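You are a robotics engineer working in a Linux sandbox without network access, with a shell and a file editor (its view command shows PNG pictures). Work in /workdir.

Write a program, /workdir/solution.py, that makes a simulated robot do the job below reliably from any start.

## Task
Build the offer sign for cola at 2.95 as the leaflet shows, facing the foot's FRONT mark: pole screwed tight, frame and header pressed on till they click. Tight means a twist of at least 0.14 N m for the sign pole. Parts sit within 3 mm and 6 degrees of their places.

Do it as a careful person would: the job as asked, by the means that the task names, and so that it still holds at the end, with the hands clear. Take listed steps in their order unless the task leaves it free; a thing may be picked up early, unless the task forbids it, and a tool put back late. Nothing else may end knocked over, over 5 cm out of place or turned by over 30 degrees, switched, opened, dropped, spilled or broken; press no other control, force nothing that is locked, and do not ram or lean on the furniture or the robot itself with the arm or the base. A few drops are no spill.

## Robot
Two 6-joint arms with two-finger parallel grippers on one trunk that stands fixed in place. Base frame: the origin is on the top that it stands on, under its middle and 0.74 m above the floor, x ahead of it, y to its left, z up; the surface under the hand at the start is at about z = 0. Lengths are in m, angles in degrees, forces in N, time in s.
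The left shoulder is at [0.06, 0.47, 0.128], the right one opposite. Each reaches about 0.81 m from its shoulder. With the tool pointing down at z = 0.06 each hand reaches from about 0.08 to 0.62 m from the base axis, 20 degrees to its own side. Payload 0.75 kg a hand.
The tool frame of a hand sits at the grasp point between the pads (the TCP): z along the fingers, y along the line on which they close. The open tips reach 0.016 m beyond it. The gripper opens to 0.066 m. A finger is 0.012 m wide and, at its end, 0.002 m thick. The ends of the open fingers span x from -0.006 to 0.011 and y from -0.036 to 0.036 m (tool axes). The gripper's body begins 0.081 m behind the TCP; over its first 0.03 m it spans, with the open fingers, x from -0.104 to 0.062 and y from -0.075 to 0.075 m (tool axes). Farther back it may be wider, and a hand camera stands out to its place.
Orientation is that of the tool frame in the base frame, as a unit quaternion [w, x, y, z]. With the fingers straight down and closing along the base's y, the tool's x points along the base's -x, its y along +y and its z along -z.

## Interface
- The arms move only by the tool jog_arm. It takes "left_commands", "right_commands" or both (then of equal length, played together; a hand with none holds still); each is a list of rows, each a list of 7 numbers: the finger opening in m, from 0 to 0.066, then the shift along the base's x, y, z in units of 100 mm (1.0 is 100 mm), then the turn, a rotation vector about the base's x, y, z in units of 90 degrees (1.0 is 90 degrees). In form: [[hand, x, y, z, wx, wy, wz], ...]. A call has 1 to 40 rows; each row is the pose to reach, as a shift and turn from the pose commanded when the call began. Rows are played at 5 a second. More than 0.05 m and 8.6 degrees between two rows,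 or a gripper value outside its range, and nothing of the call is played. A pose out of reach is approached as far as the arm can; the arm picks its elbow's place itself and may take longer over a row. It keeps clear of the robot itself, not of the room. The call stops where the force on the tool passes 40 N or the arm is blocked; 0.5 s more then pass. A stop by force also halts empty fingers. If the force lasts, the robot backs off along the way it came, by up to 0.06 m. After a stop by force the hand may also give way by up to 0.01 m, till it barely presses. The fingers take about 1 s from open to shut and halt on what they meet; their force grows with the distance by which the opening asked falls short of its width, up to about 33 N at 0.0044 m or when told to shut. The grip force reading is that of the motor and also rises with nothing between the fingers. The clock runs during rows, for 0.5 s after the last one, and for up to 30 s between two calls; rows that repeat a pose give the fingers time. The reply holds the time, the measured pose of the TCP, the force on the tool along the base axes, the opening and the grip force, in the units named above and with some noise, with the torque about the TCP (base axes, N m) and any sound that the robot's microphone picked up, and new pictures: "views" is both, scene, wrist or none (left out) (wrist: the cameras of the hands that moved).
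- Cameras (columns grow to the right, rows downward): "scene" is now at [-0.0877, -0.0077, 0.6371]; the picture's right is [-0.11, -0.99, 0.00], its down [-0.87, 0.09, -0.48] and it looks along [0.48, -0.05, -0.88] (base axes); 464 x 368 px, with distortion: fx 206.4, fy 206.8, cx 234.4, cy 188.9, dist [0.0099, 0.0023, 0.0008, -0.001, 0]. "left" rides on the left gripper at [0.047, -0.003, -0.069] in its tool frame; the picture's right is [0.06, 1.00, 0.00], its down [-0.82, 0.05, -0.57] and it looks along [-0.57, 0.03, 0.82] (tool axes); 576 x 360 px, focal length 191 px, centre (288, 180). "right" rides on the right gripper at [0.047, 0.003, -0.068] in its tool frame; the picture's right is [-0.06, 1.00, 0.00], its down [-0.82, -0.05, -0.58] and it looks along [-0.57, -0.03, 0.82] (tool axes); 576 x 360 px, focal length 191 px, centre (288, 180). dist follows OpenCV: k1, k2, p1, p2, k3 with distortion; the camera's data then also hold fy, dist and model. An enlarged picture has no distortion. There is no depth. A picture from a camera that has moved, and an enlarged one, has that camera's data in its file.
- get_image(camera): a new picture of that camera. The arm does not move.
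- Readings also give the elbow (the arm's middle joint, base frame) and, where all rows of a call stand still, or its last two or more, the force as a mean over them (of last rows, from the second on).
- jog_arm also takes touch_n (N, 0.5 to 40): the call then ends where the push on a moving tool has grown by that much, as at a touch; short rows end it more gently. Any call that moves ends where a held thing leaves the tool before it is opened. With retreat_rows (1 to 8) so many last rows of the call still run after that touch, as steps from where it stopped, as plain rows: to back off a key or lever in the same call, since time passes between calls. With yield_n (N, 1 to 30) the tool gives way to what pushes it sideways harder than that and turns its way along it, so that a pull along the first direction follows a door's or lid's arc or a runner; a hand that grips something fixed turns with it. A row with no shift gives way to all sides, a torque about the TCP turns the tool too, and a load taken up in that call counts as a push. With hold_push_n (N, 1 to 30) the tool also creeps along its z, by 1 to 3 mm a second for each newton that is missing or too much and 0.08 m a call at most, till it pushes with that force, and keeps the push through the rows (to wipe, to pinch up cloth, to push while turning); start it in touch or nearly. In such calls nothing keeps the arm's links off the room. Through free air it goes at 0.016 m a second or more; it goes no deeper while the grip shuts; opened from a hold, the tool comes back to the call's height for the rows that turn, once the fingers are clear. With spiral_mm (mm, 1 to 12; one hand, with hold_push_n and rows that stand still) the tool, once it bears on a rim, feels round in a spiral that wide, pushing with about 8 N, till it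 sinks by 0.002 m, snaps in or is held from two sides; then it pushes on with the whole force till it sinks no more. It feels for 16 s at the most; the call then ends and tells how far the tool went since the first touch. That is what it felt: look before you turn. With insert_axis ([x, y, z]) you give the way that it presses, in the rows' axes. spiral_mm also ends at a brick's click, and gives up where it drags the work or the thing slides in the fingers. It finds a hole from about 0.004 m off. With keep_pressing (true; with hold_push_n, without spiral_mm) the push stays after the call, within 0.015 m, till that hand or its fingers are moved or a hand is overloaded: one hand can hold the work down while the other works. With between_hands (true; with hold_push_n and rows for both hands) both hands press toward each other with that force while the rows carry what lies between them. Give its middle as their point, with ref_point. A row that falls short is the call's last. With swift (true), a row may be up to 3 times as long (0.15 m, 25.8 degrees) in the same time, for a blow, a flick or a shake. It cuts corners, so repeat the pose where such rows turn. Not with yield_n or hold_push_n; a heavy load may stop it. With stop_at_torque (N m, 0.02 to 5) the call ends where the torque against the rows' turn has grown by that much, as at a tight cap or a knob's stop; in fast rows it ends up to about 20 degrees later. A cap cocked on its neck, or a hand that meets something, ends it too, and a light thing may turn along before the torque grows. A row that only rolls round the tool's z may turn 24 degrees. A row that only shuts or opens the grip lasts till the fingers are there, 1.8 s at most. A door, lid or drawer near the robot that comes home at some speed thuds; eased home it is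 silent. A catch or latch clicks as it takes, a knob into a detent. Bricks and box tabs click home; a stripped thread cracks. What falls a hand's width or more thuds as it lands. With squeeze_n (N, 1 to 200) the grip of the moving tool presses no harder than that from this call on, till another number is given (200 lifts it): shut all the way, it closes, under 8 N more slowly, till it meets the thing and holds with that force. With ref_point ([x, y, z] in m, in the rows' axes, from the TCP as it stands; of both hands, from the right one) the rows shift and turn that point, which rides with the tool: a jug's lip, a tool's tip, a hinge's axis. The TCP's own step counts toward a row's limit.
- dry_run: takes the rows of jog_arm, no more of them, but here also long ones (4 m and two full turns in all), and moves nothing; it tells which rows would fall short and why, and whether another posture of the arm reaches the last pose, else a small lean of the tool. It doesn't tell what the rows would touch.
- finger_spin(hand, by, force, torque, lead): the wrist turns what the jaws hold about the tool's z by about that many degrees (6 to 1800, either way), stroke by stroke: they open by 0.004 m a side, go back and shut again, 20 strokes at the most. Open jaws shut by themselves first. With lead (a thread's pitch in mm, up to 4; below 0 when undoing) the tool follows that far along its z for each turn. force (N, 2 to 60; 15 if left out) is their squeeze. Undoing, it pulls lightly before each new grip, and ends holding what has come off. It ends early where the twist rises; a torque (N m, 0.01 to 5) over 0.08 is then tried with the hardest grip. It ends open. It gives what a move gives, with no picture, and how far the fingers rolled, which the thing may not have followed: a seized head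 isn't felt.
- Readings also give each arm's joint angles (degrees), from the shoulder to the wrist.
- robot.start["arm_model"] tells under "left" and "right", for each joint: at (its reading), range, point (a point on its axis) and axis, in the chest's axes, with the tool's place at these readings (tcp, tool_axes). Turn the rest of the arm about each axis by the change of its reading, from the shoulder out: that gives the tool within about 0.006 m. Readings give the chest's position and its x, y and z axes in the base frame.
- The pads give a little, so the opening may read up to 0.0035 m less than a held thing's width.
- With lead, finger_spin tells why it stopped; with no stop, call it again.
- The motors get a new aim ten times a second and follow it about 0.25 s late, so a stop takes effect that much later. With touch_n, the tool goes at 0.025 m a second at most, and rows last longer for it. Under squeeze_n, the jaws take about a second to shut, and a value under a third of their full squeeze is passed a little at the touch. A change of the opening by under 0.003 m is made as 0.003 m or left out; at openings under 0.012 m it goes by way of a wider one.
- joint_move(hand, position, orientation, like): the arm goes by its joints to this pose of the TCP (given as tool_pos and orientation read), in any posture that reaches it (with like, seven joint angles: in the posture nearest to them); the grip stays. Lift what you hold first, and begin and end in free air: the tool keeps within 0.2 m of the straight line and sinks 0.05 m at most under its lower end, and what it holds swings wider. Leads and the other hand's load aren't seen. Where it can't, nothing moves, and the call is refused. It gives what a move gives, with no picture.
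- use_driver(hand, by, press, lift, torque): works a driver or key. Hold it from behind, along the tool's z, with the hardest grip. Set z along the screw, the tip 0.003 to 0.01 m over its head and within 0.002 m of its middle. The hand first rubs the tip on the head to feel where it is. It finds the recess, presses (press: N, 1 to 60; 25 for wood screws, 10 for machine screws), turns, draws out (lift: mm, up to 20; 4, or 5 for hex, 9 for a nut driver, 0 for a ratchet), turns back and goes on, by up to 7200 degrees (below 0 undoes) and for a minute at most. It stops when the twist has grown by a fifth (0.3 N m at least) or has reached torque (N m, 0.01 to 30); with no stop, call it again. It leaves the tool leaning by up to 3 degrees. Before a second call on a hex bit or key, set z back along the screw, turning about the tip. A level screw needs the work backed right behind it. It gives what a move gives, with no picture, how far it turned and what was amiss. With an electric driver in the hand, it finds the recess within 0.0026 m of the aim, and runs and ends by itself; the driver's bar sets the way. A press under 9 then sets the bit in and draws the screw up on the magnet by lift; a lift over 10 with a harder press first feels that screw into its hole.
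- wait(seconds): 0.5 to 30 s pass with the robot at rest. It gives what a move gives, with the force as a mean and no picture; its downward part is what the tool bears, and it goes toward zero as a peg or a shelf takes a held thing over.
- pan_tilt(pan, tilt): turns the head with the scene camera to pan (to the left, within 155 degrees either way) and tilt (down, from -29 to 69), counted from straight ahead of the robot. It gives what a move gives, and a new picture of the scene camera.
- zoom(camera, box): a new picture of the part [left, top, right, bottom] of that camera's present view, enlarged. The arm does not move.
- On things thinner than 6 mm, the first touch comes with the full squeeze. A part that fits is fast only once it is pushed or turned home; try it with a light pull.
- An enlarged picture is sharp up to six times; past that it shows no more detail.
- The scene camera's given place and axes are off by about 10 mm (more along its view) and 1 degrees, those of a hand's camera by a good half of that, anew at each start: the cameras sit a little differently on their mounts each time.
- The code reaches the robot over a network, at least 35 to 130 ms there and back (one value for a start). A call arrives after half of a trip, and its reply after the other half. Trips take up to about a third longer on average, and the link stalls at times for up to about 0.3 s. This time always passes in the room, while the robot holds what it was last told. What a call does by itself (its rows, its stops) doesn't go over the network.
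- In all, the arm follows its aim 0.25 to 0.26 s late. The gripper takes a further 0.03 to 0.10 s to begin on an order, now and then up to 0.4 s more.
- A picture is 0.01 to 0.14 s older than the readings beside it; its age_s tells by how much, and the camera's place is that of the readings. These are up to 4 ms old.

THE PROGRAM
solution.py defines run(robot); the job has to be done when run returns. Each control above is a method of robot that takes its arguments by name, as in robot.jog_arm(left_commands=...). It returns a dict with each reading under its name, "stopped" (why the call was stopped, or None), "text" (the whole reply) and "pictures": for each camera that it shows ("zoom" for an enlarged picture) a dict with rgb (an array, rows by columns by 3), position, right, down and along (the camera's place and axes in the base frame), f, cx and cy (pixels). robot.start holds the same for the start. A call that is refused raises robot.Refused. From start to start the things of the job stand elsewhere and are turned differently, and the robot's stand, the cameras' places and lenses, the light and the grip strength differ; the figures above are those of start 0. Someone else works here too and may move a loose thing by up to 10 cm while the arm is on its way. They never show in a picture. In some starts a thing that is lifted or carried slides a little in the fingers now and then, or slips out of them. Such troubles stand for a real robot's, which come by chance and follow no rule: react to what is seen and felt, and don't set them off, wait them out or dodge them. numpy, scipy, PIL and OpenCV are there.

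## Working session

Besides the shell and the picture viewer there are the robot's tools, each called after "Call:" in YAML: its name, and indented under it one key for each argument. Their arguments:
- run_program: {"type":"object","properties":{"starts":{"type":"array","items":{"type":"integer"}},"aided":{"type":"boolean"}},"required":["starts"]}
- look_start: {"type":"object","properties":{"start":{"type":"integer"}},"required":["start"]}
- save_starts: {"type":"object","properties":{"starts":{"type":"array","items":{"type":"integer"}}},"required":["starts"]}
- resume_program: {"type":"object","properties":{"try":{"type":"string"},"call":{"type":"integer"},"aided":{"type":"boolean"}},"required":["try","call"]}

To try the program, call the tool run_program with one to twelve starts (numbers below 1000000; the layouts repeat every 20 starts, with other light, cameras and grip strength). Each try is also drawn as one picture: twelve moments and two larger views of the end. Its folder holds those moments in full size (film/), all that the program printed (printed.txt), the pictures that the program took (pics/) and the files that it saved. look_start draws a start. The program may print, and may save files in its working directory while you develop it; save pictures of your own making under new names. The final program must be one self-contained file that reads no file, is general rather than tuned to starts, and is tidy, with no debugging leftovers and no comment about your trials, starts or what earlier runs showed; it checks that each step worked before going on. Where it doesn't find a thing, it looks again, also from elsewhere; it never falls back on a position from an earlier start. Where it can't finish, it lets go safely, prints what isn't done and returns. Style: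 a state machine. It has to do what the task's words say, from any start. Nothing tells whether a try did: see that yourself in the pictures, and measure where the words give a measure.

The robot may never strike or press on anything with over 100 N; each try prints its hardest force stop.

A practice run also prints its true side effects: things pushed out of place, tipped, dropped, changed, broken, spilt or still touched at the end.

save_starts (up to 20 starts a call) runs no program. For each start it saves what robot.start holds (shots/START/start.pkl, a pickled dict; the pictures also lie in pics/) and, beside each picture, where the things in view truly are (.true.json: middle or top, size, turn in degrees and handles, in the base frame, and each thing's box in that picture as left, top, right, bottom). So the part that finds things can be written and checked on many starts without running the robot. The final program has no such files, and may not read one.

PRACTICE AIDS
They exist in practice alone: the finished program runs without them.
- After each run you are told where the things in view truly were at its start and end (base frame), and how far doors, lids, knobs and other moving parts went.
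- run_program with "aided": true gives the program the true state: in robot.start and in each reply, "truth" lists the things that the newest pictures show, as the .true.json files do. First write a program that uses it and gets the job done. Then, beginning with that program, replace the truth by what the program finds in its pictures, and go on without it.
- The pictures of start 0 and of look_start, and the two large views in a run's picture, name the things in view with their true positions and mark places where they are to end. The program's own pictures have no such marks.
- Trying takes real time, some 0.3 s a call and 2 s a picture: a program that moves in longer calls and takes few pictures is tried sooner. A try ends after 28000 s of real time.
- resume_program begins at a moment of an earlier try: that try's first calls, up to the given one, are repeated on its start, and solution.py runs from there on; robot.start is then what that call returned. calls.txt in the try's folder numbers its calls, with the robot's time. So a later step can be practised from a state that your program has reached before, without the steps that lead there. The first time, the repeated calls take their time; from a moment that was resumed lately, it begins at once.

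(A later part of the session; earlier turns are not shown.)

View /workdir/runs/053_start214/film.png

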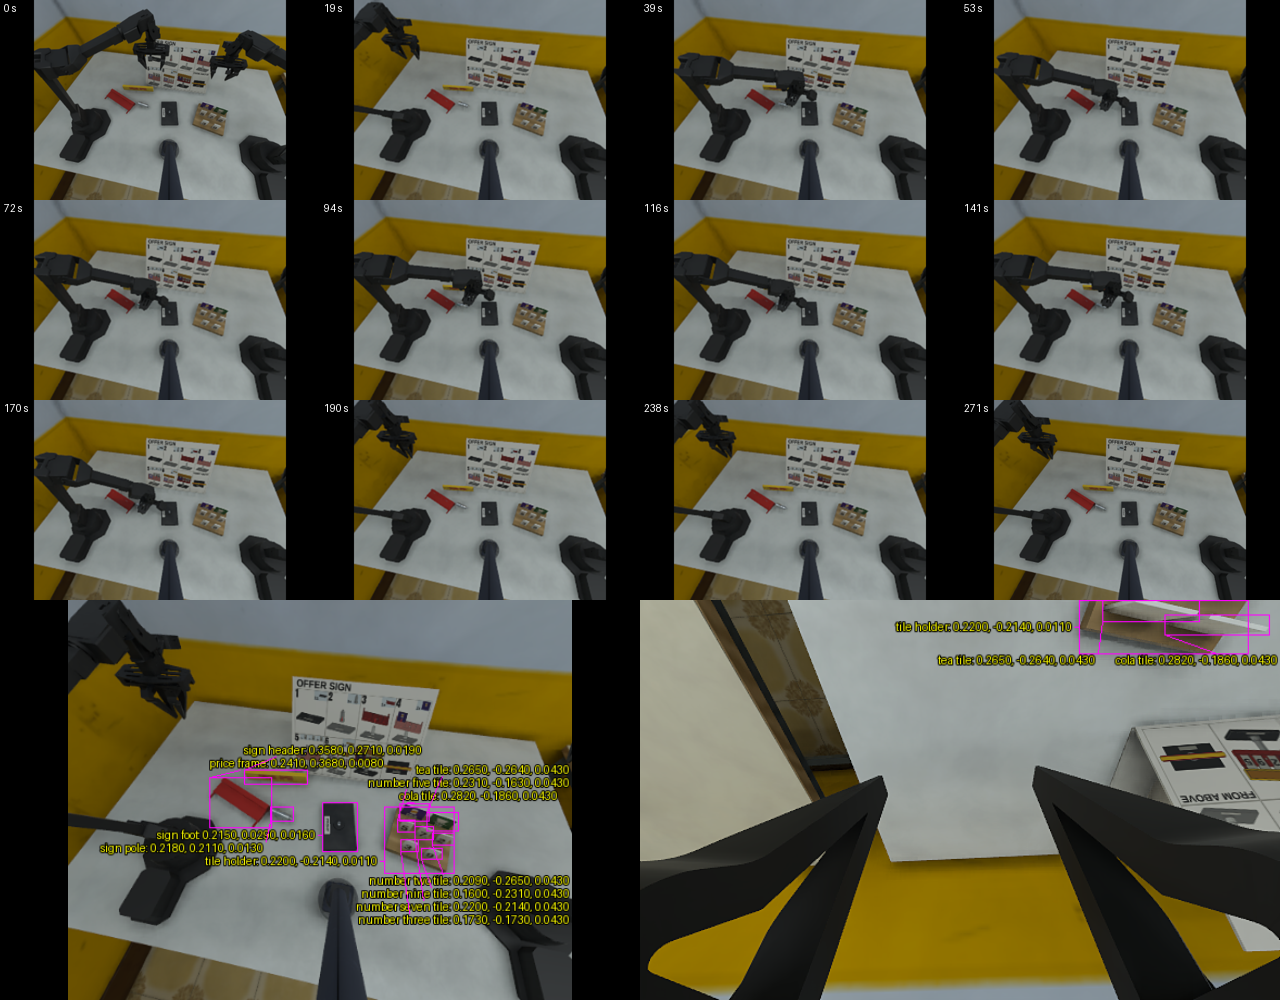

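```bash
cd /workdir && cat dev/dbg.py && cat src/j_plan.py && python3 dev/mk.py choose:frame
```

```text
# ---- development harness
import pickle, time, base64, zlib, io
from PIL import Image
np.set_printoptions(precision=1, suppress=True, linewidth=200)
SHOW = np.array([1e3] * 3 + [1 / DEG] * 3)
LOG = []; TRUTH = {}; OFFSET = [0]; CELL = []
def N(): return len(LOG) + OFFSET[0]
def draw(view, shape, T):
    im = (255 * (view.rgb / 255.) ** 0.7).astype(np.uint8).copy()
    im[view.mask == 0] = im[view.mask == 0] * 0.7
    pts, uv, depth, n, l, kind = view.outline(shape, T, 1.5 * MM)
    for (u, v), k in zip(uv, kind):
        cv2.circle(im, (int(u * 16), int(v * 16)), 10, [(0, 255, 255), (0, 0, 255), (0, 255, 0), (255, 0, 255)][k], -1, cv2.LINE_AA, 4)
    return im
_locate = locate; LAST = []; USED = []
def locate(views, shape, E, cov):
    fit = _locate(views, shape, E, cov); LAST.append([views, shape, E, cov, fit]); del LAST[:-10]; return fit
_learn = World.learn
def learn(self, name, J, cov, fit, b): USED.append(fit); return _learn(self, name, J, cov, fit, b)
World.learn = learn
_absorb = Cell.absorb
def absorb(self, camera, name, views, least):
    LAST.clear(); USED.clear(); r = _absorb(self, camera, name, views, least); slid = [l[4] for l in LAST].index(USED[0]) if USED else 0
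    views, shape, E, cov, fit = LAST[slid]; e = offset(fit.T, E); n = N()
    print(f'    #{n} {camera} sees {name}: q {fit.quality:.2f} off', e * SHOW, 'chi %.0f' % (e @ np.linalg.solve(cov, e)), ('SLID%d from q %.2f' % (slid, LAST[0][4].quality) if slid else '') if r else 'REJECTED')
    Image.fromarray(np.hstack([draw(v, shape, fit.T) for v in views])).save(f'fit_{n:03d}_{camera}_{name.replace(" ", "_")}.jpg', quality=85)
    key = {id(s): k for k, s in SHAPES.items()}
    pickle.dump((camera, name, [(v.rgb, v.f, v.centre, v.T, v.mask) for v in views], [(key.get(id(s)), U) for s, U in views[0].blockers], E, cov, fit.T), open(f'fit_{n:03d}_{name}.pkl', 'wb'))
    return r
Cell.absorb = absorb
_adopt = Survey.adopt
def adopt(self, camera, name, options, least, former):
    if options:
        b = max(options, key=score); T = b.found; c = SHAPES[name].corners.mean(0)
        o = [p.score for p in options if np.linalg.norm(apply(p.found, c) - apply(T, c)) > .015]
        f = [p.score for p in options if np.linalg.norm(apply(p.found, c) - apply(T, c)) <= .015 and (p.found[:3, 2] @ T[:3, 2] < .9 if name == 'pole' else np.abs(offset(p.found, T)[3:]).max() > .35)]
        print(f'    #{N()} examined {name} by {camera}: best {b.score:.2f} flipped {max(f, default=0):.2f} elsewhere {max(o, default=0):.2f} on {b.parent} mid', apply(T, c) * 1e3, 'z', T[:3, 2], 'y', T[:3, 1], 'cpu %.0f' % time.process_time())
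        if name in self.fallen:
            views = list({id(p.view): p.view for p in options}.values())
            Image.fromarray(np.hstack([draw(v, SHAPES[name], max((p for p in options if p.view is v), key=score).found) for v in views])).save(f'rum_{N():03d}_{camera}_{name}.jpg', quality=85)
            pickle.dump([(v.rgb, v.f, v.centre, v.T, v.mask) for v in views], open(f'rum_{N():03d}_{name}.pkl', 'wb'))
    return _adopt(self, camera, name, options, least, former)
Survey.adopt = adopt
_changes = Changes.__init__
def changes(self, view, before, corners):
    _changes(self, view, before, corners); im = view.rgb.copy(); im[self.map > 0] = im[self.map > 0] * [1, .4, 1]
    Image.fromarray(np.hstack([before['rgb'], view.rgb, im])).save(f'chg_{N():03d}.png')
    pickle.dump(((view.rgb, view.f, view.centre, view.T, view.mask), before, corners), open(f'chg_{N():03d}.pkl', 'wb'))
    print(f'    #{N()} changes at', *[np.r_[m[:2], r] * 1e3 for m, r in self.spots()])
Changes.__init__ = changes
_reads = Cell.reads
def reads(self, camera, name):
    T = self.world.place(name); r = _reads(self, camera, name)
    print(f'    #{N()} {camera} reads {name}: {r} turned', (offset(self.world.place(name), T) * SHOW)[3:]); return r
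Cell.reads = reads
_call = Cell.call
def _logged(self, control, **k):
    r = _call(self, control, **k); LOG.append(control)
    for t in r.get('truth', []): TRUTH[t['name']] = t
    extra = [l for l in r['text'].split('\n') if not l.startswith(('t:', 'left_', 'right_', 'chest', 'head', 'left joints', 'right joints')) and 'times; it has' not in l]
    extra = [l for l in extra if l != 'taken' and l != r['stopped'] and not l.startswith('stops so far')]
    if extra or r['stopped']: print(f'    #{N()} {control} t={r.get("t")} stopped={r["stopped"]} | ' + ' | '.join(extra)[:300])
    return r
Cell.call = _logged
_arrive = Cell.arrive
def arrive(self, hand, T, way, tol, point=np.eye(4)):
    errs = []; go = self.go
    def g(*a):
        go(*a); errs.append(offset(inv(T @ point) @ self.world.place(hand) @ point, np.eye(4)) * SHOW)
    self.go = g
    try: _arrive(self, hand, T, way, tol, point)
    finally: del self.go
    print(f'    #{N()} arrive {hand}:', *[e[:3] for e in errs[:-1]], errs[-1])
Cell.arrive = arrive
_push = Cell.push
def push(self, hand, T, force):
    r = _push(self, hand, T, force)
    print(f'    #{N()} push {force[2]:.0f}: off', offset(self.world.place(hand), T) * SHOW, 'F', self.readings[hand + '_force']); return r
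Cell.push = push
_grip = Cell.grip
def grip(self, hand, opening, **k):
    r = _grip(self, hand, opening, **k)
    if opening == 0: print(f'    #{N()} {hand} shut on {r * 1e3:.1f} force', self.readings[hand + '_finger_force'])
    return r
Cell.grip = grip
_roll = Cell.roll
def roll(self, hand, angle, step, **k):
    q = self.world.joints[hand][5]; r = _roll(self, hand, angle, step, **k)
    if k: print(f'    #{N()} rolled {(self.world.joints[hand][5] - q) / DEG:.0f} torque', self.readings[hand + '_torque'], 'width', self.width(hand))
    return r
Cell.roll = roll
_is_at = Cell.is_at
def is_at(self, hand, T, tol, point=np.eye(4)):
    import sys
    r = _is_at(self, hand, T, tol, point)
    if sys._getframe(1).f_code.co_name in ('line_up', 'take_hold'): print('      there?', r, offset(inv(T @ point) @ self.world.place(hand) @ point, np.eye(4)) * SHOW)
    return r
Cell.is_at = is_at
_watch = Job.watch
def watch(self):
    _watch(self); w = self.world
    if self.part == 'header' or self.part == 'cola': print('      frame on foot', offset(w.relative('frame'), SEATS['frame'].T) * SHOW)
    print(f'    #{N()} MISPLACED', self.misplacement(w.place(self.seat.parent) @ self.step.T) * SHOW, 'in hand' if w.carried(self.step.hand) else '', offset(w.relative(self.part), w.things[self.part].reference) * SHOW)
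Job.watch = watch
def freeze(job):
    c, w = job.cell, job.world
    d = {k: v for k, v in c.__dict__.items() if k not in ('robot', 'world', 'grasp', 'lens', 'readings')}
    d['readings'] = {k: v for k, v in c.readings.items() if k.startswith(('left', 'right', 't')) and k != 'truth'}
    step = job.step and (job.step.state, job.step.hand, tuple(job.step.grasp), job.step.T)
    return dict(cell=d, lens={k: v | {'rgb': v['rgb'].shape} for k, v in c.lens.items()}, grasp={k: tuple(g) for k, g in c.grasp.items()},
                world={k: v for k, v in w.__dict__.items() if k != 'things'}, things={n: (t.parent, t.reference, t.index) for n, t in w.things.items() if n in SHAPES},
                job={k: v for k, v in job.__dict__.items() if k not in ('cell', 'world', 'finder', 'step', 'setbacks')}, step=step, calls=N(), finder=(job.finder.fallen, job.finder.slots), before=job.finder.before, tried=job.finder.tried)
def thaw(robot, st):
    job = Job.__new__(Job); c = job.cell = Cell.__new__(Cell); w = job.world = c.world = World(); c.robot = robot
    c.__dict__.update(st['cell']); w.__dict__.update(st['world']); job.__dict__.update(st['job']); job.setbacks = [Trouble('resumed')] * (st['state'] == 'recover'); job.__dict__.setdefault('amiss', False); c.__dict__.setdefault('drag', {h: np.zeros(6) for h in HANDS}); job.finder = Survey(c)
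    c.lens = {k: v | {'rgb': np.full(v['rgb'], 128)} for k, v in st['lens'].items()}; c.grasp = {k: Grasp(*g) for k, g in st['grasp'].items()}
    w.things = {n: Thing(SHAPES[n], *t) for n, t in st['things'].items()}
    job.__dict__.setdefault('unread', False); job.__dict__.setdefault('choices', 0); job.finder.tried = st.get('tried', []); job.finder.fallen, job.finder.slots = st.get('finder', ({}, {n: w.things[n].reference if n in w.things and w.things[n].parent == 'holder' else at(*{'cola': (-40, 55), 'two': (52, 0), 'nine': (30, -55), 'five': (-52, 0)}.get(n, (0, 0)), 10) for n in TILES}))
    job.finder.before = st.get('before')
    s = st['step']; job.step = s and Step(s[0], s[1], Grasp(*s[2]), s[3]); OFFSET[0] = st['calls']
    return job
def _wrap(name):
    f = getattr(Job, name)
    def g(self):
        tag = self.todo[0] if self.todo else ''
        if name != 'choose':
            s = self.step; more = ''
            if name in ('pick', 'drag', 'hand_over', 'mount'): more = f'{s.hand} pad {apply(s.grasp.T, [.002, 0, .008]) * 1e3} z {s.grasp.T[:3, 2]} x {s.grasp.T[:3, 0]} open {s.grasp.opening * 1e3:.0f}'
            print(f'== {name} {tag} #{N()} t={self.cell.readings["t"]} cpu={time.process_time():.0f}', more)
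        pickle.dump(freeze(self) | dict(state=name), open(f'state_{N():03d}_{name}_{tag}.pkl', 'wb'))
        if (name, tag) == STOP: return 'done'
        try: return f(self)
        except Exception as e:
            if not isinstance(e, Trouble):
                import traceback; print('Error', traceback.format_exc()[-900:])
            raise
    setattr(Job, name, g)
for _n in ('survey', 'choose', 'pick', 'drag', 'hand_over', 'mount', 'press', 'screw', 'check', 'recover', 'start_over', 'give_up', 'finish'): _wrap(_n)
STOP = None; BLOB = None
def run(robot):
    if BLOB:
        st = pickle.loads(zlib.decompress(base64.b64decode(BLOB))); thaw(robot, st).run(st['state'])
    else: Job(robot).run()


# ---------------------------------------------------------------- grasps and plans

# In the leaflet's order: where each part goes on its parent, how far above that (mm) it begins to
# enter, how far to each side the fit reaches, how far along the parent it keeps aside on its way
# down past posts and neighbours, and whether it has to be pressed till it clicks.
Seat = namedtuple("Seat", "parent T entry reach berth clicks")
SEATS = {
    "pole": Seat("foot", at(z=22), 9, 18, 0, False),
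    "frame": Seat("foot", at(z=80), 12, 30, 0, True),
    "cola": Seat("frame", at(-60.3, 0, 18), 44, 42, 7, False),
    "two": Seat("frame", at(-5.1, 0, 18), 44, 26, 3, False),
    "nine": Seat("frame", at(39.1, 0, 18), 44, 26, 0, False),
    "five": Seat("frame", at(77.3, 0, 18), 44, 26, -3.5, False),
    "header": Seat("frame", at(z=77), 8, 106, 0, True),
}
TILTS = (0, -15, 15, -30, 30, -45, 45)
HAND_OVER = 5

# The tool's pose in the part's frame, the part's width there, the opening with which
# the fingers come round it, and whether it can be mounted so.
Grasp = namedtuple("Grasp", "T width opening cost mounts")
Step = namedtuple("Step", "state hand grasp T")


def pinches(points, closing, pointing, tilts, width, cost=0.0, mounts=False, spare=20):
    """Grasps with the pads' middle at these points (mm), each way round and tilted about the closing line."""
    return [Grasp(at(*point, np.c_[np.cross(side * closing, pointing), side * closing, pointing] @ ry(tilt)) @ inv(PAD),
                  width * MM, (width + spare) * MM, cost + (tilt / 50) ** 2, mounts)
            for point in points for side in (1, -1) for tilt in tilts]


def tile_grasps(half):
    """By the faces from above, from the sides and from below; by the edges for a tile that lies."""
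    edge = half - 7
    grasps = (pinches([(0, 0, 60)], Y, -Z, TILTS, 4, mounts=True)
              + pinches([(-edge, 0, 59), (edge, 0, 59)], Y, -Z, TILTS, 4, edge / 10, mounts=True)
              + pinches([(0, 0, 6)], Y, Z, (0, -30, 30), 4, 1.5))
    for side in (1, -1):
        for z, cost in ((14, 0.5), (33, 3.0), (52, 3.0)):
            grasps += pinches([(side * edge, 0, z)], Y, -side * X, (0, -30, 30), 4, cost)
        if half < 25:
            grasps += pinches([(0, side * 4.5, z) for z in (20, 33)], X, -side * Y, TILTS, 2 * half, 2.0)
            grasps += pinches([(0, side * 4.5, z) for z in (8, 33, 58)], X, -side * Y, TILTS, 2 * half, 5.0, spare=8)
        else:
            for closing in (X, Z):
                grasps += pinches([(0, side * 4.5, 33)], closing, -side * Y, TILTS[:5], 66, 30.0, spare=0)
    return grasps


def pole_grasps():
    tilts = (0, -30, 30, -45, 45, -60, 60, -75, 75, -90, 90)
    grasps = []
    for roll in range(30, 180, 30):
        grasps += pinches([(0, 0, 44)], rz(roll) @ Y, -Z, tilts, 22, mounts=True)
    for spare, cost in ((20, 0), (4, 2)):
        grasps += pinches([(0, 0, 44)], Y, -Z, tilts, 22, cost, True, spare)
        for pointing in (X, -X):
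            grasps += pinches([(0, 0, 9)], Y, pointing, TILTS[:3], 29, cost, False, spare)
    return grasps


GRASPS = {
    "pole": pole_grasps(),
    "frame": (pinches([(0, 0, 14)], Y, -Z, (0, -10, 10), 24, mounts=True)
              + pinches([(-80, 0, 14), (80, 0, 14)], Y, -Z, TILTS, 24, 0.5)
              + pinches([(58.2, 0.2, 52)], Y, -Z, TILTS, 11.6)
              + pinches([(x, 14.2, 9) for x in (-65, -40, 40, 65)], Z, -Y, TILTS[:3], 18, 1.0)
              + pinches([(x, -7, 9) for x in (-60, 39)], Z, Y, TILTS[:3], 18, 1.0)),
    "header": (pinches([(0, 0, 27)], Y, -Z, TILTS, 16, mounts=True)
               + pinches([(-60, 0, 27), (60, 0, 27)], Y, -Z, TILTS, 16)
               + pinches([(-60, 0, 11), (60, 0, 11)], Y, Z, TILTS, 16)
               + pinches([(x, 3.5, 19) for x in (-65, -45, 45, 65)], Z, -Y, TILTS[:5], 38, 0.5)
               + pinches([(x, -3.5, 19) for x in (-65, -45, 45, 65)], Z, Y, TILTS[:5], 38, 0.5)),
    "cola": tile_grasps(33),
    **{name: tile_grasps(16) for name in ("two", "nine", "five")},
}


def rate(cell, hand, poses, opening, solids):
    """The cost of standing at these poses, which grows as the joints' range or the room runs out."""
    q = joints_for(hand, np.array(poses))
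    easy = ease(q - cell.world.x[cell.world.zero[hand]]).min()
    if easy < 3:
        return np.inf
    fingertips = Space(hand, finger_points(opening), solids).clearance(q, -MM).min()
    palm = Space(hand, PALM_SKIN, solids).clearance(q).min()
    if fingertips < -4 * MM or palm < 4 * MM:
        return np.inf
    room = np.array([easy / 14, q[:, 2].min() / (90 * DEG), fingertips / 0.01, palm / 0.03])
    return 3 * (np.maximum(1 - room, 0) ** 2).sum() + 10 * (fingertips < 1.5 * MM) + 6 * (easy < 8)


class Planner:
    """Chooses the hands and grasps by which one part gets to its seat, handing it over where needed."""

    def __init__(self, cell, name):
        self.cell, self.world, self.name = cell, cell.world, name
        self.solids, self.hull = cell.solids(without=[name]), [(np.eye(4), SHAPES[name].hull)]
        self.grasps = [grasp for grasp in GRASPS[name] if gap(apply(grasp.T, PALM_SKIN), self.hull) > 0.003]
        self.rates, self.meetings = {}, {}

    def rate(self, hand, poses, opening):
        key = (hand, opening, (np.round(poses, 4) + 0.0).tobytes())
        if key not in self.rates:
            self.rates[key] = rate(self.cell, hand, poses, opening, self.solids)
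        return self.rates[key]

    def pick_cost(self, hand, grasp):
        T = self.world.place(self.name) @ grasp.T
        return self.rate(hand, [T, T @ at(z=-45), T @ at(z=-90), at(z=50) @ T], grasp.opening)

    def mounting(self, hand, grasp):
        """The cost of mounting with this grasp, and the best way round for the part on its parent."""
        seat, options = SEATS[self.name], [(np.inf, None)]
        for yaw in range(0, 360, 30) if self.name == "pole" else [0]:
            S = seat.T @ at(R=rz(yaw))
            T = self.world.place(seat.parent) @ S @ grasp.T
            if grasp.mounts and self.rate(hand, [T], grasp.width - MM) < np.inf:
                options.append((self.rate(hand, [T, T @ at(z=-45), at(z=seat.entry + 45) @ T], grasp.opening), S))
        return min(options, key=lambda option: option[0])

    def meeting(self, giver, first, second):
        """The part's pose at which it can pass from the first grasp to the other hand's second, or None."""
        taker = OTHER[giver]
        tools = {giver: np.array([first.T @ at(z=-back) for back in (0, 25, 50)]),
                 taker: np.array([second.T @ at(z=-back) for back in (0, 45, 90)])}
        for hand, grasp, other in ((giver, first, second), (taker, second, first)):
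            points = apply(tools[hand], hand_points(grasp.opening))
            if gap(points, [(other.T, hand_boxes(other.opening))]).min() < 0.012:
                return None
        wrists = {hand: apply(tools[hand][0], -HAND_LENGTH * Z) for hand in HANDS}
        middle, across = (first.T[:3, 3] + second.T[:3, 3]) / 2, unit(wrists["left"] - wrists["right"])
        ahead = unit(np.cross(across, wrists["left"] - middle + 1e-4))
        R = rot(RANDOM.uniform(-1, 1, (1500, 3)) * [0.5, 1.2, 0.6]) @ np.array([ahead, across, np.cross(ahead, across)])
        T = np.tile(np.eye(4), (len(R), 1, 1))
        T[:, :3, :3], T[:, :3, 3] = R, RANDOM.uniform((0.2, -0.12, 0.2), (0.42, 0.12, 0.34), (len(R), 3)) - R @ middle
        q = {hand: joints_for(hand, T[:, None] @ tools[hand]) for hand in HANDS}
        easy = np.minimum(*(ease(q[hand]).min(1) for hand in HANDS))

        def has_room(hand, i):
            other = arm_boxes(OTHER[hand], q[OTHER[hand]][i, 0], 0.04)[1:]
            spaces = Space(hand, hand_points(0.04), self.solids), Space(hand, PALM_SKIN, other)
            return all(space.clearance(q[hand][i]).min() > 0.035 for space in spaces)

        for i in np.argsort(-easy)[:60]:
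            load = apply(T[i], skin(SHAPES[self.name].hull, 0.02))
            if easy[i] > 10 and gap(load, self.solids) > 0.04 and all(has_room(hand, i) for hand in HANDS):
                return T[i]
        return None

    def can_meet(self, giver, i, j):
        if (giver, i, j) not in self.meetings:
            self.meetings[giver, i, j] = self.meeting(giver, self.grasps[i], self.grasps[j])
        return self.meetings[giver, i, j] is not None

    def cheapest(self, firsts, mounts, takes):
        """The cheapest chain of holds (hand, grasp number) from a first one to one that mounts, or None.

        The part passes from hold to hold by hand-overs, in which it is taken with the grasps of takes.
        """
        least = {hand: min(HAND_OVER + self.grasps[i].cost + mounts[hand, i] for i in takes) for hand in HANDS}
        queue, reached = [], set()

        def add(cost, chain):
            hand, i = chain[-1]
            cost += HAND_OVER + self.grasps[i].cost
            heapq.heappush(queue, (cost + min(least[OTHER[hand]], HAND_OVER + least[hand]), cost, chain, False))
            heapq.heappush(queue, (cost + mounts[hand, i], cost, chain, True))

        for hold, cost in firsts.items():
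            add(cost, [hold])
        while queue and queue[0][0] < np.inf:
            _, cost, chain, done = heapq.heappop(queue)
            if (done or chain[-1] not in reached) and (len(chain) == 1 or self.can_meet(*chain[-2], chain[-1][1])):
                if done:
                    return chain
                reached.add(chain[-1])
                for i in takes:
                    add(cost, chain + [(OTHER[chain[-1][0]], i)])
        return None

    def ways_out(self, points):
        """The level shifts that take a lying part to the most open places without rubbing, each with its cost."""
        shifts = turn(2, RANDOM.uniform(0, 2 * np.pi, 300))[..., 0] * RANDOM.uniform(0.03, 0.14, (300, 1))
        ends = points.mean(0) + shifts
        swept = points + shifts[:, None] * fractions(12)[:, None, None, None]
        free = gap(swept, self.solids, 0.01).min(0) > min(gap(points, self.solids), 0) - MM
        headroom = gap(ends[:, None] + np.outer((0.03, 0.08, 0.13), Z), self.solids, 0.1)
        costs = 15 * np.linalg.norm(shifts, axis=1) - 60 * headroom
        usable = free & (np.abs(ends - AREA.mean(0))[:, :2] < (0.2, 0.35)).all(1)
        return [(shifts[i], costs[i]) for i in np.argsort(costs) if usable[i]][:40]

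    def dragging(self):
        """The step in which shut fingertips, set on top of a lying part, draw it out into the open, or None."""
        T, shape, tips = self.world.place(self.name), SHAPES[self.name], finger_points(0)
        points, least, best = apply(T, skin(shape.hull, 0.008)), np.inf, None
        for shift, cost in self.ways_out(points) * 30:
            aside = 0.7 * (RANDOM.choice(points) - points.mean(0)) * [1, 1, 0]
            over = points.mean(0) + aside + Z
            spot = over - Z * min(shape.first_hit(apply(inv(T), over), apply(inv(T), [over - Z]))[0], 2)
            R = rz(RANDOM.uniform(0, 360)) @ ry(RANDOM.uniform(0, 65)) @ DOWN @ rz(RANDOM.uniform(0, 360))
            tool = pose(spot - R @ tips[(tips @ R[2]).argmin()], R)
            poses = [pose(share * shift) @ tool @ at(z=-back)
                     for share, back in ((0, 0), (0, 45), (0, 90), (0.5, 0), (1, 0), (1, 45))]
            for hand in HANDS:
                total = cost + 200 * aside @ aside / shape.size + rate(self.cell, hand, poses, 0, self.solids)
                if total < least:
                    least, best = total, Step("drag", hand, Grasp(inv(T) @ tool, 0, 0.03, 0, False), pose(shift))
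        return best

    def next_step(self, show=False):
        """The first step of the cheapest plan (show: of one in which the other hand gets to see the held part)."""
        holder, grasps = self.world.things[self.name].parent, self.grasps
        takes = [i for i, grasp in enumerate(grasps) if grasp.opening > grasp.width]
        if holder in HANDS:
            grasps.append(self.cell.grasp[holder]._replace(T=inv(self.world.relative(self.name))))
        holds, held = list(itertools.product(HANDS, range(len(grasps)))), (holder, len(grasps) - 1)
        mounts = {(hand, i): self.mounting(hand, grasps[i])[0] for hand, i in holds}
        if holder in HANDS:
            firsts, mounts[held] = {held: 0}, np.inf if show else mounts[held] / 2
        else:
            firsts = {(hand, i): self.pick_cost(hand, grasps[i]) for hand, i in holds}
        chain = self.cheapest(firsts, mounts, takes)
        if chain is None:
            step = self.dragging() if holder is None else None
            if step is None:
                raise Missing(self.name, "cannot be brought to its place from where it is")
            return step
        (hand, i), *rest = chain
        if holder not in HANDS:
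            return Step("pick", hand, grasps[i], None)
        if not rest:
            return Step("mount", hand, grasps[i], self.mounting(hand, grasps[i])[1])
        return Step("hand_over", OTHER[hand], grasps[rest[0][1]], self.meetings[hand, i, rest[0][1]])


def look_out(cell, hand, target, sides, distance=130):
    """Sets a hand where it sees a point as nearly as it can from one of these sides, and gives its camera.

    Where the hand has no such place, the scene camera stands in.
    """
    cell.grip(hand, 0.066)
    space = cell.space(hand)
    T = np.array([pose(target, rz(heading) @ ry(90 + dip) @ rz(roll)) @ at(z=-back)
                  for heading in range(0, 360, 10) for dip in (20, 35, 50)
                  for roll in (0, 180) for back in (distance, distance + 50)])
    q, sights = joints_for(hand, T), apply(T, [[0.047, 0, -0.069]]) - target
    order = np.argsort(np.maximum(30 - ease(q), 0) / 100 - (np.array(sides) @ unit(sights[:, 0]).T).max(0))
    clear = (i for i in order if ease(q[i]) > 12 and space.clearance(q[i])[0] > 0.045
             and gap(target + np.linspace(0.45, 1, 10)[:, None] * sights[i], space.solids) > 0.02)
    for i in itertools.islice(clear, 0, 30, 5):
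        if space.path(cell.posture(hand), q[i]) is not None:
            cell.travel(hand, T[i])
            return hand
    return "scene"


def round_collar(hand, foot, roll):
    """The upright tool pose with the pads round the pole's collar, at this angle of the last joint."""
    q = joints_for(hand, pose(apply(foot, 40 * MM * Z), DOWN))
    return tool_at(hand, np.r_[q[:5], roll * DEG]) @ at(x=-1)


def screwing(cell):
    """The hand that screws the pole best, and the angles of its last joint between which it turns freely."""
    solids, rolls, options = cell.solids(without=["pole"]), range(-150, 151, 30), []
    for hand in HANDS:
        poses = [round_collar(hand, cell.world.place("foot"), roll) for roll in rolls]
        costs = [rate(cell, hand, [T, T @ at(z=-90)], 0.056, solids) for T in poses]
        options += [(max(costs[i:j + 1]) - (j - i), hand, rolls[i], rolls[j])
                    for i in range(len(rolls)) for j in range(i + 2, len(rolls))]
    if min(options)[0] == np.inf:
        raise Trouble("no hand can turn the pole")
    return min(options)[1:]


def free_place(cell, hand):
    """A tool pose, leaning as now, at which the hand's load is down on the clearest part of the table."""
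    space, R = cell.space(hand), cell.world.place(hand)[:3, :3]
    height = 2 * MM - (space.points @ R.T)[:, 2].min()
    places = RANDOM.uniform((0.1, -0.45, -180), (0.45, 0.45, 180), (400, 3))
    T = np.array([pose((x, y, height), rz(yaw) @ R) for x, y, yaw in places])
    easy = np.minimum(ease(joints_for(hand, T)), ease(joints_for(hand, at(z=60) @ T))) > 15
    room = gap(apply(T, space.points[::4]), space.solids, 0.15) * easy
    if room.max() < 0.03:
        raise Trouble("there is no room to set the part down")
    return T[room.argmax()]
```

Call:
run_program:
  starts: [214,218]
  aided: false

```text
start 214: the program ran to its end; ended at 314 s after 158 calls; force stops 0; side effects: none; picture: runs/054_start214/film.png
truly, at the start (base frame, m): sign foot middle [0.215, 0.029, 0.016], turned -169.0 degrees; cola tile middle [0.282, -0.186, 0.043], turned -102.0 degrees; number two tile middle [0.209, -0.265, 0.043], turned -102.0 degrees; number nine tile middle [0.16, -0.231, 0.043], turned -102.0 degrees; number five tile middle [0.231, -0.163, 0.043], turned -102.0 degrees; sign pole middle [0.239, 0.198, 0.013], turned -96.0 degrees; price frame middle [0.241, 0.368, 0.008], turned -113.0 degrees; sign header middle [0.358, 0.271, 0.019], turned -84.0 degrees; tea tile middle [0.265, -0.264, 0.043], turned -102.0 degrees; number seven tile middle [0.22, -0.214, 0.043], turned -102.0 degrees; tile holder middle [0.22, -0.214, 0.011], turned -102.0 degrees; number three tile middle [0.173, -0.173, 0.043], turned -102.0 degrees; leaflet middle [0.498, 0.02, 0.133], turned -89.0 degrees
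truly, at the end (base frame, m): sign foot middle [0.215, 0.029, 0.016], turned -169.0 degrees; cola tile middle [0.282, -0.186, 0.043], turned -102.0 degrees; number two tile middle [0.209, -0.265, 0.043], turned -102.0 degrees; number nine tile middle [0.16, -0.231, 0.043], turned -102.0 degrees; number five tile middle [0.231, -0.163, 0.043], turned -102.0 degrees; sign pole middle [0.207, -0.074, 0.013], turned -9.0 degrees; price frame middle [0.241, 0.368, 0.008], turned -113.0 degrees; sign header middle [0.358, 0.271, 0.019], turned -84.0 degrees; tea tile middle [0.265, -0.264, 0.043], turned -102.0 degrees; number seven tile middle [0.22, -0.214, 0.043], turned -102.0 degrees; tile holder middle [0.22, -0.214, 0.011], turned -102.0 degrees; number three tile middle [0.173, -0.173, 0.043], turned -102.0 degrees
] x [-0.3  0.  -1. ] open 42
    #118 left sees foot: q 0.00 off [0. 0. 0. 0. 0. 0.] chi 0 REJECTED
    #118 left sees holder: q 0.00 off [0. 0. 0. 0. 0. 0.] chi 0 REJECTED
    #118 left sees frame: q 0.00 off [0. 0. 0. 0. 0. 0.] chi 0 REJECTED
    #118 left sees header: q 0.00 off [0. 0. 0. 0. 0. 0.] chi 0 REJECTED
    #118 examined pole by left: best 0.90 flipped 0.61 elsewhere 0.00 on None mid [230.1 175.3  20.9] z [-0.3 -0.9 -0.1] y [ 0.9 -0.3  0. ] cpu 95
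    #118 left sees pole: q 0.82 off [ 6.4 -1.2  9.   0.2 -0.5 -5.6] chi 7 
    #121 left sees pole: q 0.74 off [ 1.5  1.   1.1 -0.2 -0.4  0.1] chi 3 
      there? False [  1.6  -1.4 -24.3   0.3  -0.1  -0.2]
    #124 arrive left: [ 4.5 -1.5 -0.7] [-3.2  1.8  1.1] [-0.1 -0.1  1.   0.1  0.1 -0.2]
    #126 left sees pole: q 0.73 off [ 0.8  1.   1.   0.  -0.1  0.1] chi 3 
      there? True [-1.4 -0.7  1.7  0.1  0.1 -0. ]
    #128 left shut on 20.1 force 28.9
    #131 left sees pole: q 0.48 off [-0.4  5.  -5.2  9.9 -2.7  0.4] chi 15 SLID1 from q 0.21
== mount pole #131 t=248.1 cpu=97 left pad [-13.5   0.5  47.3] z [ 1.   0.  -0.1] x [-0.1 -0.  -1. ] open 42
    #137 left sees foot: q 0.00 off [0. 0. 0. 0. 0. 0.] chi 0 REJECTED
    #137 left sees pole: q 0.45 off [-0.6 -1.1 -0.6 -0.3  0.   0.1] chi 2 
    #140 right sees foot: q 1.09 off [-9.1 -1.7  3.4 -0.9  1.7  0.4] chi 0 
    #140 right sees pole: q 0.77 off [ -2.9 -10.1  17.8 -11.9   2.    0.6] chi 7 SLID1 from q 0.24
    #140 MISPLACED [  9.4  -1.3  69.1   2.  -11.7  -0.1] in hand [-10.7  -0.3  15.5   0.3  -1.1   0.5]
    #142 arrive left: [ 1.3  0.5 -3.5] [ 0.5 -0.3 -1.8 -0.3  0.3  0.2]
    #144 arrive left: [ 1.3 -3.1 -1.6] [-0.2 -0.5  0.1 -0.1  0.   0. ]
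    #147 left sees foot: q 0.34 off [-0.3  7.2 -6.7  1.3  0.  -1.4] chi 5 REJECTED
    #147 left sees pole: q 0.49 off [  3.    8.2 -10.8  10.2  -3.8  -0.1] chi 3 SLID1 from q 0.30
    #150 right sees foot: q 0.90 off [-0.2 -0.1 -0.1 -0.  -0.   0.1] chi 1 
    #150 right sees pole: q 0.74 off [ -0.3  -8.    7.7 -10.4   2.   -0.3] chi 5 SLID1 from q 0.29
    #150 MISPLACED [-0.2  1.2 16.4  1.5 -0.  -0.1] in hand [-6.8  0.2 15.5  0.1 -0.6  1. ]
      there? True [-0.2  1.2  0.4  1.5 -0.  -0.1]
    #153 jog_arm t=298.4 stopped=stopped in row 7 (left hand): the held thing left the tool; the commanded pose is now the measured one | 
Setback in mount: the left arm was stopped.
== give_up pole #153 t=298.4 cpu=105 
== finish pole #158 t=313.7 cpu=106 
Not done: pole, frame, cola, two, nine, five, header.

start 218: the program ran to its end; ended at 261 s after 138 calls; force stops 0; side effects: none; picture: runs/054_start218/film.png
truly, at the start (base frame, m): sign foot middle [0.159, 0.061, 0.016], turned -104.0 degrees; cola tile middle [0.281, -0.11, 0.043], turned -96.0 degrees; number two tile middle [0.216, -0.196, 0.043], turned -96.0 degrees; number nine tile middle [0.164, -0.168, 0.043], turned -96.0 degrees; number five tile middle [0.227, -0.092, 0.043], turned -96.0 degrees; sign pole middle [0.079, 0.208, 0.013], turned 4.0 degrees; price frame middle [0.214, 0.342, 0.042], turned -86.0 degrees; sign header middle [0.293, 0.189, 0.019], turned -86.0 degrees; leaflet middle [0.532, -0.06, 0.133], turned -91.0 degrees; number seven tile middle [0.222, -0.144, 0.043], turned -96.0 degrees; tea tile middle [0.272, -0.19, 0.043], turned -96.0 degrees; number three tile middle [0.17, -0.109, 0.043], turned -96.0 degrees; tile holder middle [0.222, -0.144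, 0.011], turned -96.0 degrees
truly, at the end (base frame, m): sign foot middle [0.153, 0.072, 0.016], turned -109.0 degrees; cola tile middle [0.281, -0.11, 0.043], turned -96.0 degrees; number two tile middle [0.216, -0.196, 0.043], turned -96.0 degrees; number nine tile middle [0.164, -0.168, 0.043], turned -96.0 degrees; number five tile middle [0.227, -0.092, 0.043], turned -96.0 degrees; sign pole middle [0.153, 0.072, 0.055], turned 135.0 degrees; price frame middle [0.214, 0.342, 0.042], turned -86.0 degrees; sign header middle [0.293, 0.189, 0.019], turned -86.0 degrees; number seven tile middle [0.222, -0.144, 0.043], turned -96.0 degrees; number three tile middle [0.17, -0.109, 0.043], turned -96.0 degrees; tile holder middle [0.222, -0.144, 0.011], turned -96.0 degrees; tea tile middle [0.272, -0.19, 0.043], turned -96.0 degrees; leaflet middle [0.532, -0.06, 0.133], turned -91.0 degrees
q 1.16 off [-0.9  0.9  0.5 -0.   0.   0. ] chi 2 
    #70 left sees pole: q 0.54 off [-0.1 -0.1 -0.3  0.2  0.3  0. ] chi 0 
    #73 right sees foot: q 1.10 off [ 0.1  0.4 -0.   0.  -0.  -0. ] chi 0 
    #73 right sees pole: q 0.76 off [ 0.1  0.6  0.4 -0.1 -0.   0. ] chi 2 
    #73 MISPLACED [-0.2  0.1 -0.2  0.1  0.5 -0.4] in hand [-0.6  0.2 -1.6 -0.1 -1.8 -0.2]
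== press pole #73 t=136.1 cpu=47 
    #75 push -3: off [ 0.1 -0.  -0.2 -0.1  0.  -0.2] F [0.1, -4.4, 4.4]
== screw pole #78 t=145.3 cpu=47 
    #84 left sees foot: q 1.16 off [ 1.6  0.6  0.8 -0.2  0.   0.2] chi 1 
    #87 left sees foot: q 1.13 off [ 0.4 -0.   0.2 -0.1  0.   0. ] chi 0 
    #89 arrive left: [-3.6 -0.1  1.2] [ 0.3  0.5  0.6  0.  -0.1  0. ]
    #90 left shut on 28.0 force 18.7
    #92 rolled 300 torque [0.01, 0.07, 0.07] width 0.0277
    #97 left sees foot: q 1.14 off [-0.7  2.5  0.1  0.   0.1 -0.8] chi 1 
    #98 arrive left: [ 0.1 -0.4  1.   0.1 -0.1  0.1]
    #99 left shut on 27.7 force 18.1
    #101 rolled 300 torque [0.09, -0.18, 0.01] width 0.0277
    #106 left sees foot: q 1.12 off [-1.6  2.8  0.   0.1  0.1 -1.3] chi 2 
    #107 arrive left: [ 0.4  0.8  0.7 -0.1 -0.1 -0. ]
    #108 left shut on 27.7 force 19.0
    #110 rolled 300 torque [0.04, 0.0, 0.04] width 0.0277
    #115 left sees foot: q 1.15 off [-1.1  2.2  0.1  0.  -0.  -1.2] chi 1 
    #116 arrive left: [ 0.7 -0.3  0.8  0.1  0.1 -0. ]
    #117 left shut on 27.7 force 18.1
    #119 jog_arm t=231.2 stopped=stopped in row 5 (left hand): the torque grew by the amount asked; the commanded pose is now the measured one | 
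    #119 rolled 193 torque [-0.07, -0.06, -0.2] width 0.028
    #124 left sees foot: q 1.06 off [-1.8  2.8 -0.2 -0.   0.1 -1.9] chi 3 
    #126 arrive left: [ 3.5 -3.2 -2.5] [ 0.2  0.9 -0.5 -0.3 -0.2  0. ]
    #127 left shut on 28.0 force 32.9
    #128 jog_arm t=247.8 stopped=stopped in row 11 (left hand): the torque grew by the amount asked; the commanded pose is now the measured one | 
    #128 rolled 12 torque [-0.02, -0.03, 0.01] width 0.0274
== check pole #130 t=251.4 cpu=49 
    #135 left sees foot: q 1.13 off [ 0.6  0.1  0.1 -0.2 -0.1  0.2] chi 0 
    #135 left sees pole: q 0.64 off [-0.1  0.1  0.1  0.1 -0.2 -0. ] chi 1 
    #138 right sees foot: q 0.79 off [-5.9 -1.1  1.6 -1.1  1.6  1. ] chi 5 
    #138 right sees pole: q 0.58 off [-2.   0.2 -0.8  0.4 -0.1 -0.4] chi 12 
    #138 MISPLACED [ 0.1 -0.   0.3  0.1  0.2 -0. ]  [ 0.1 -0.   0.3  0.1  0.2 -0. ]
Not done: frame, cola, two, nine, five, header.
```

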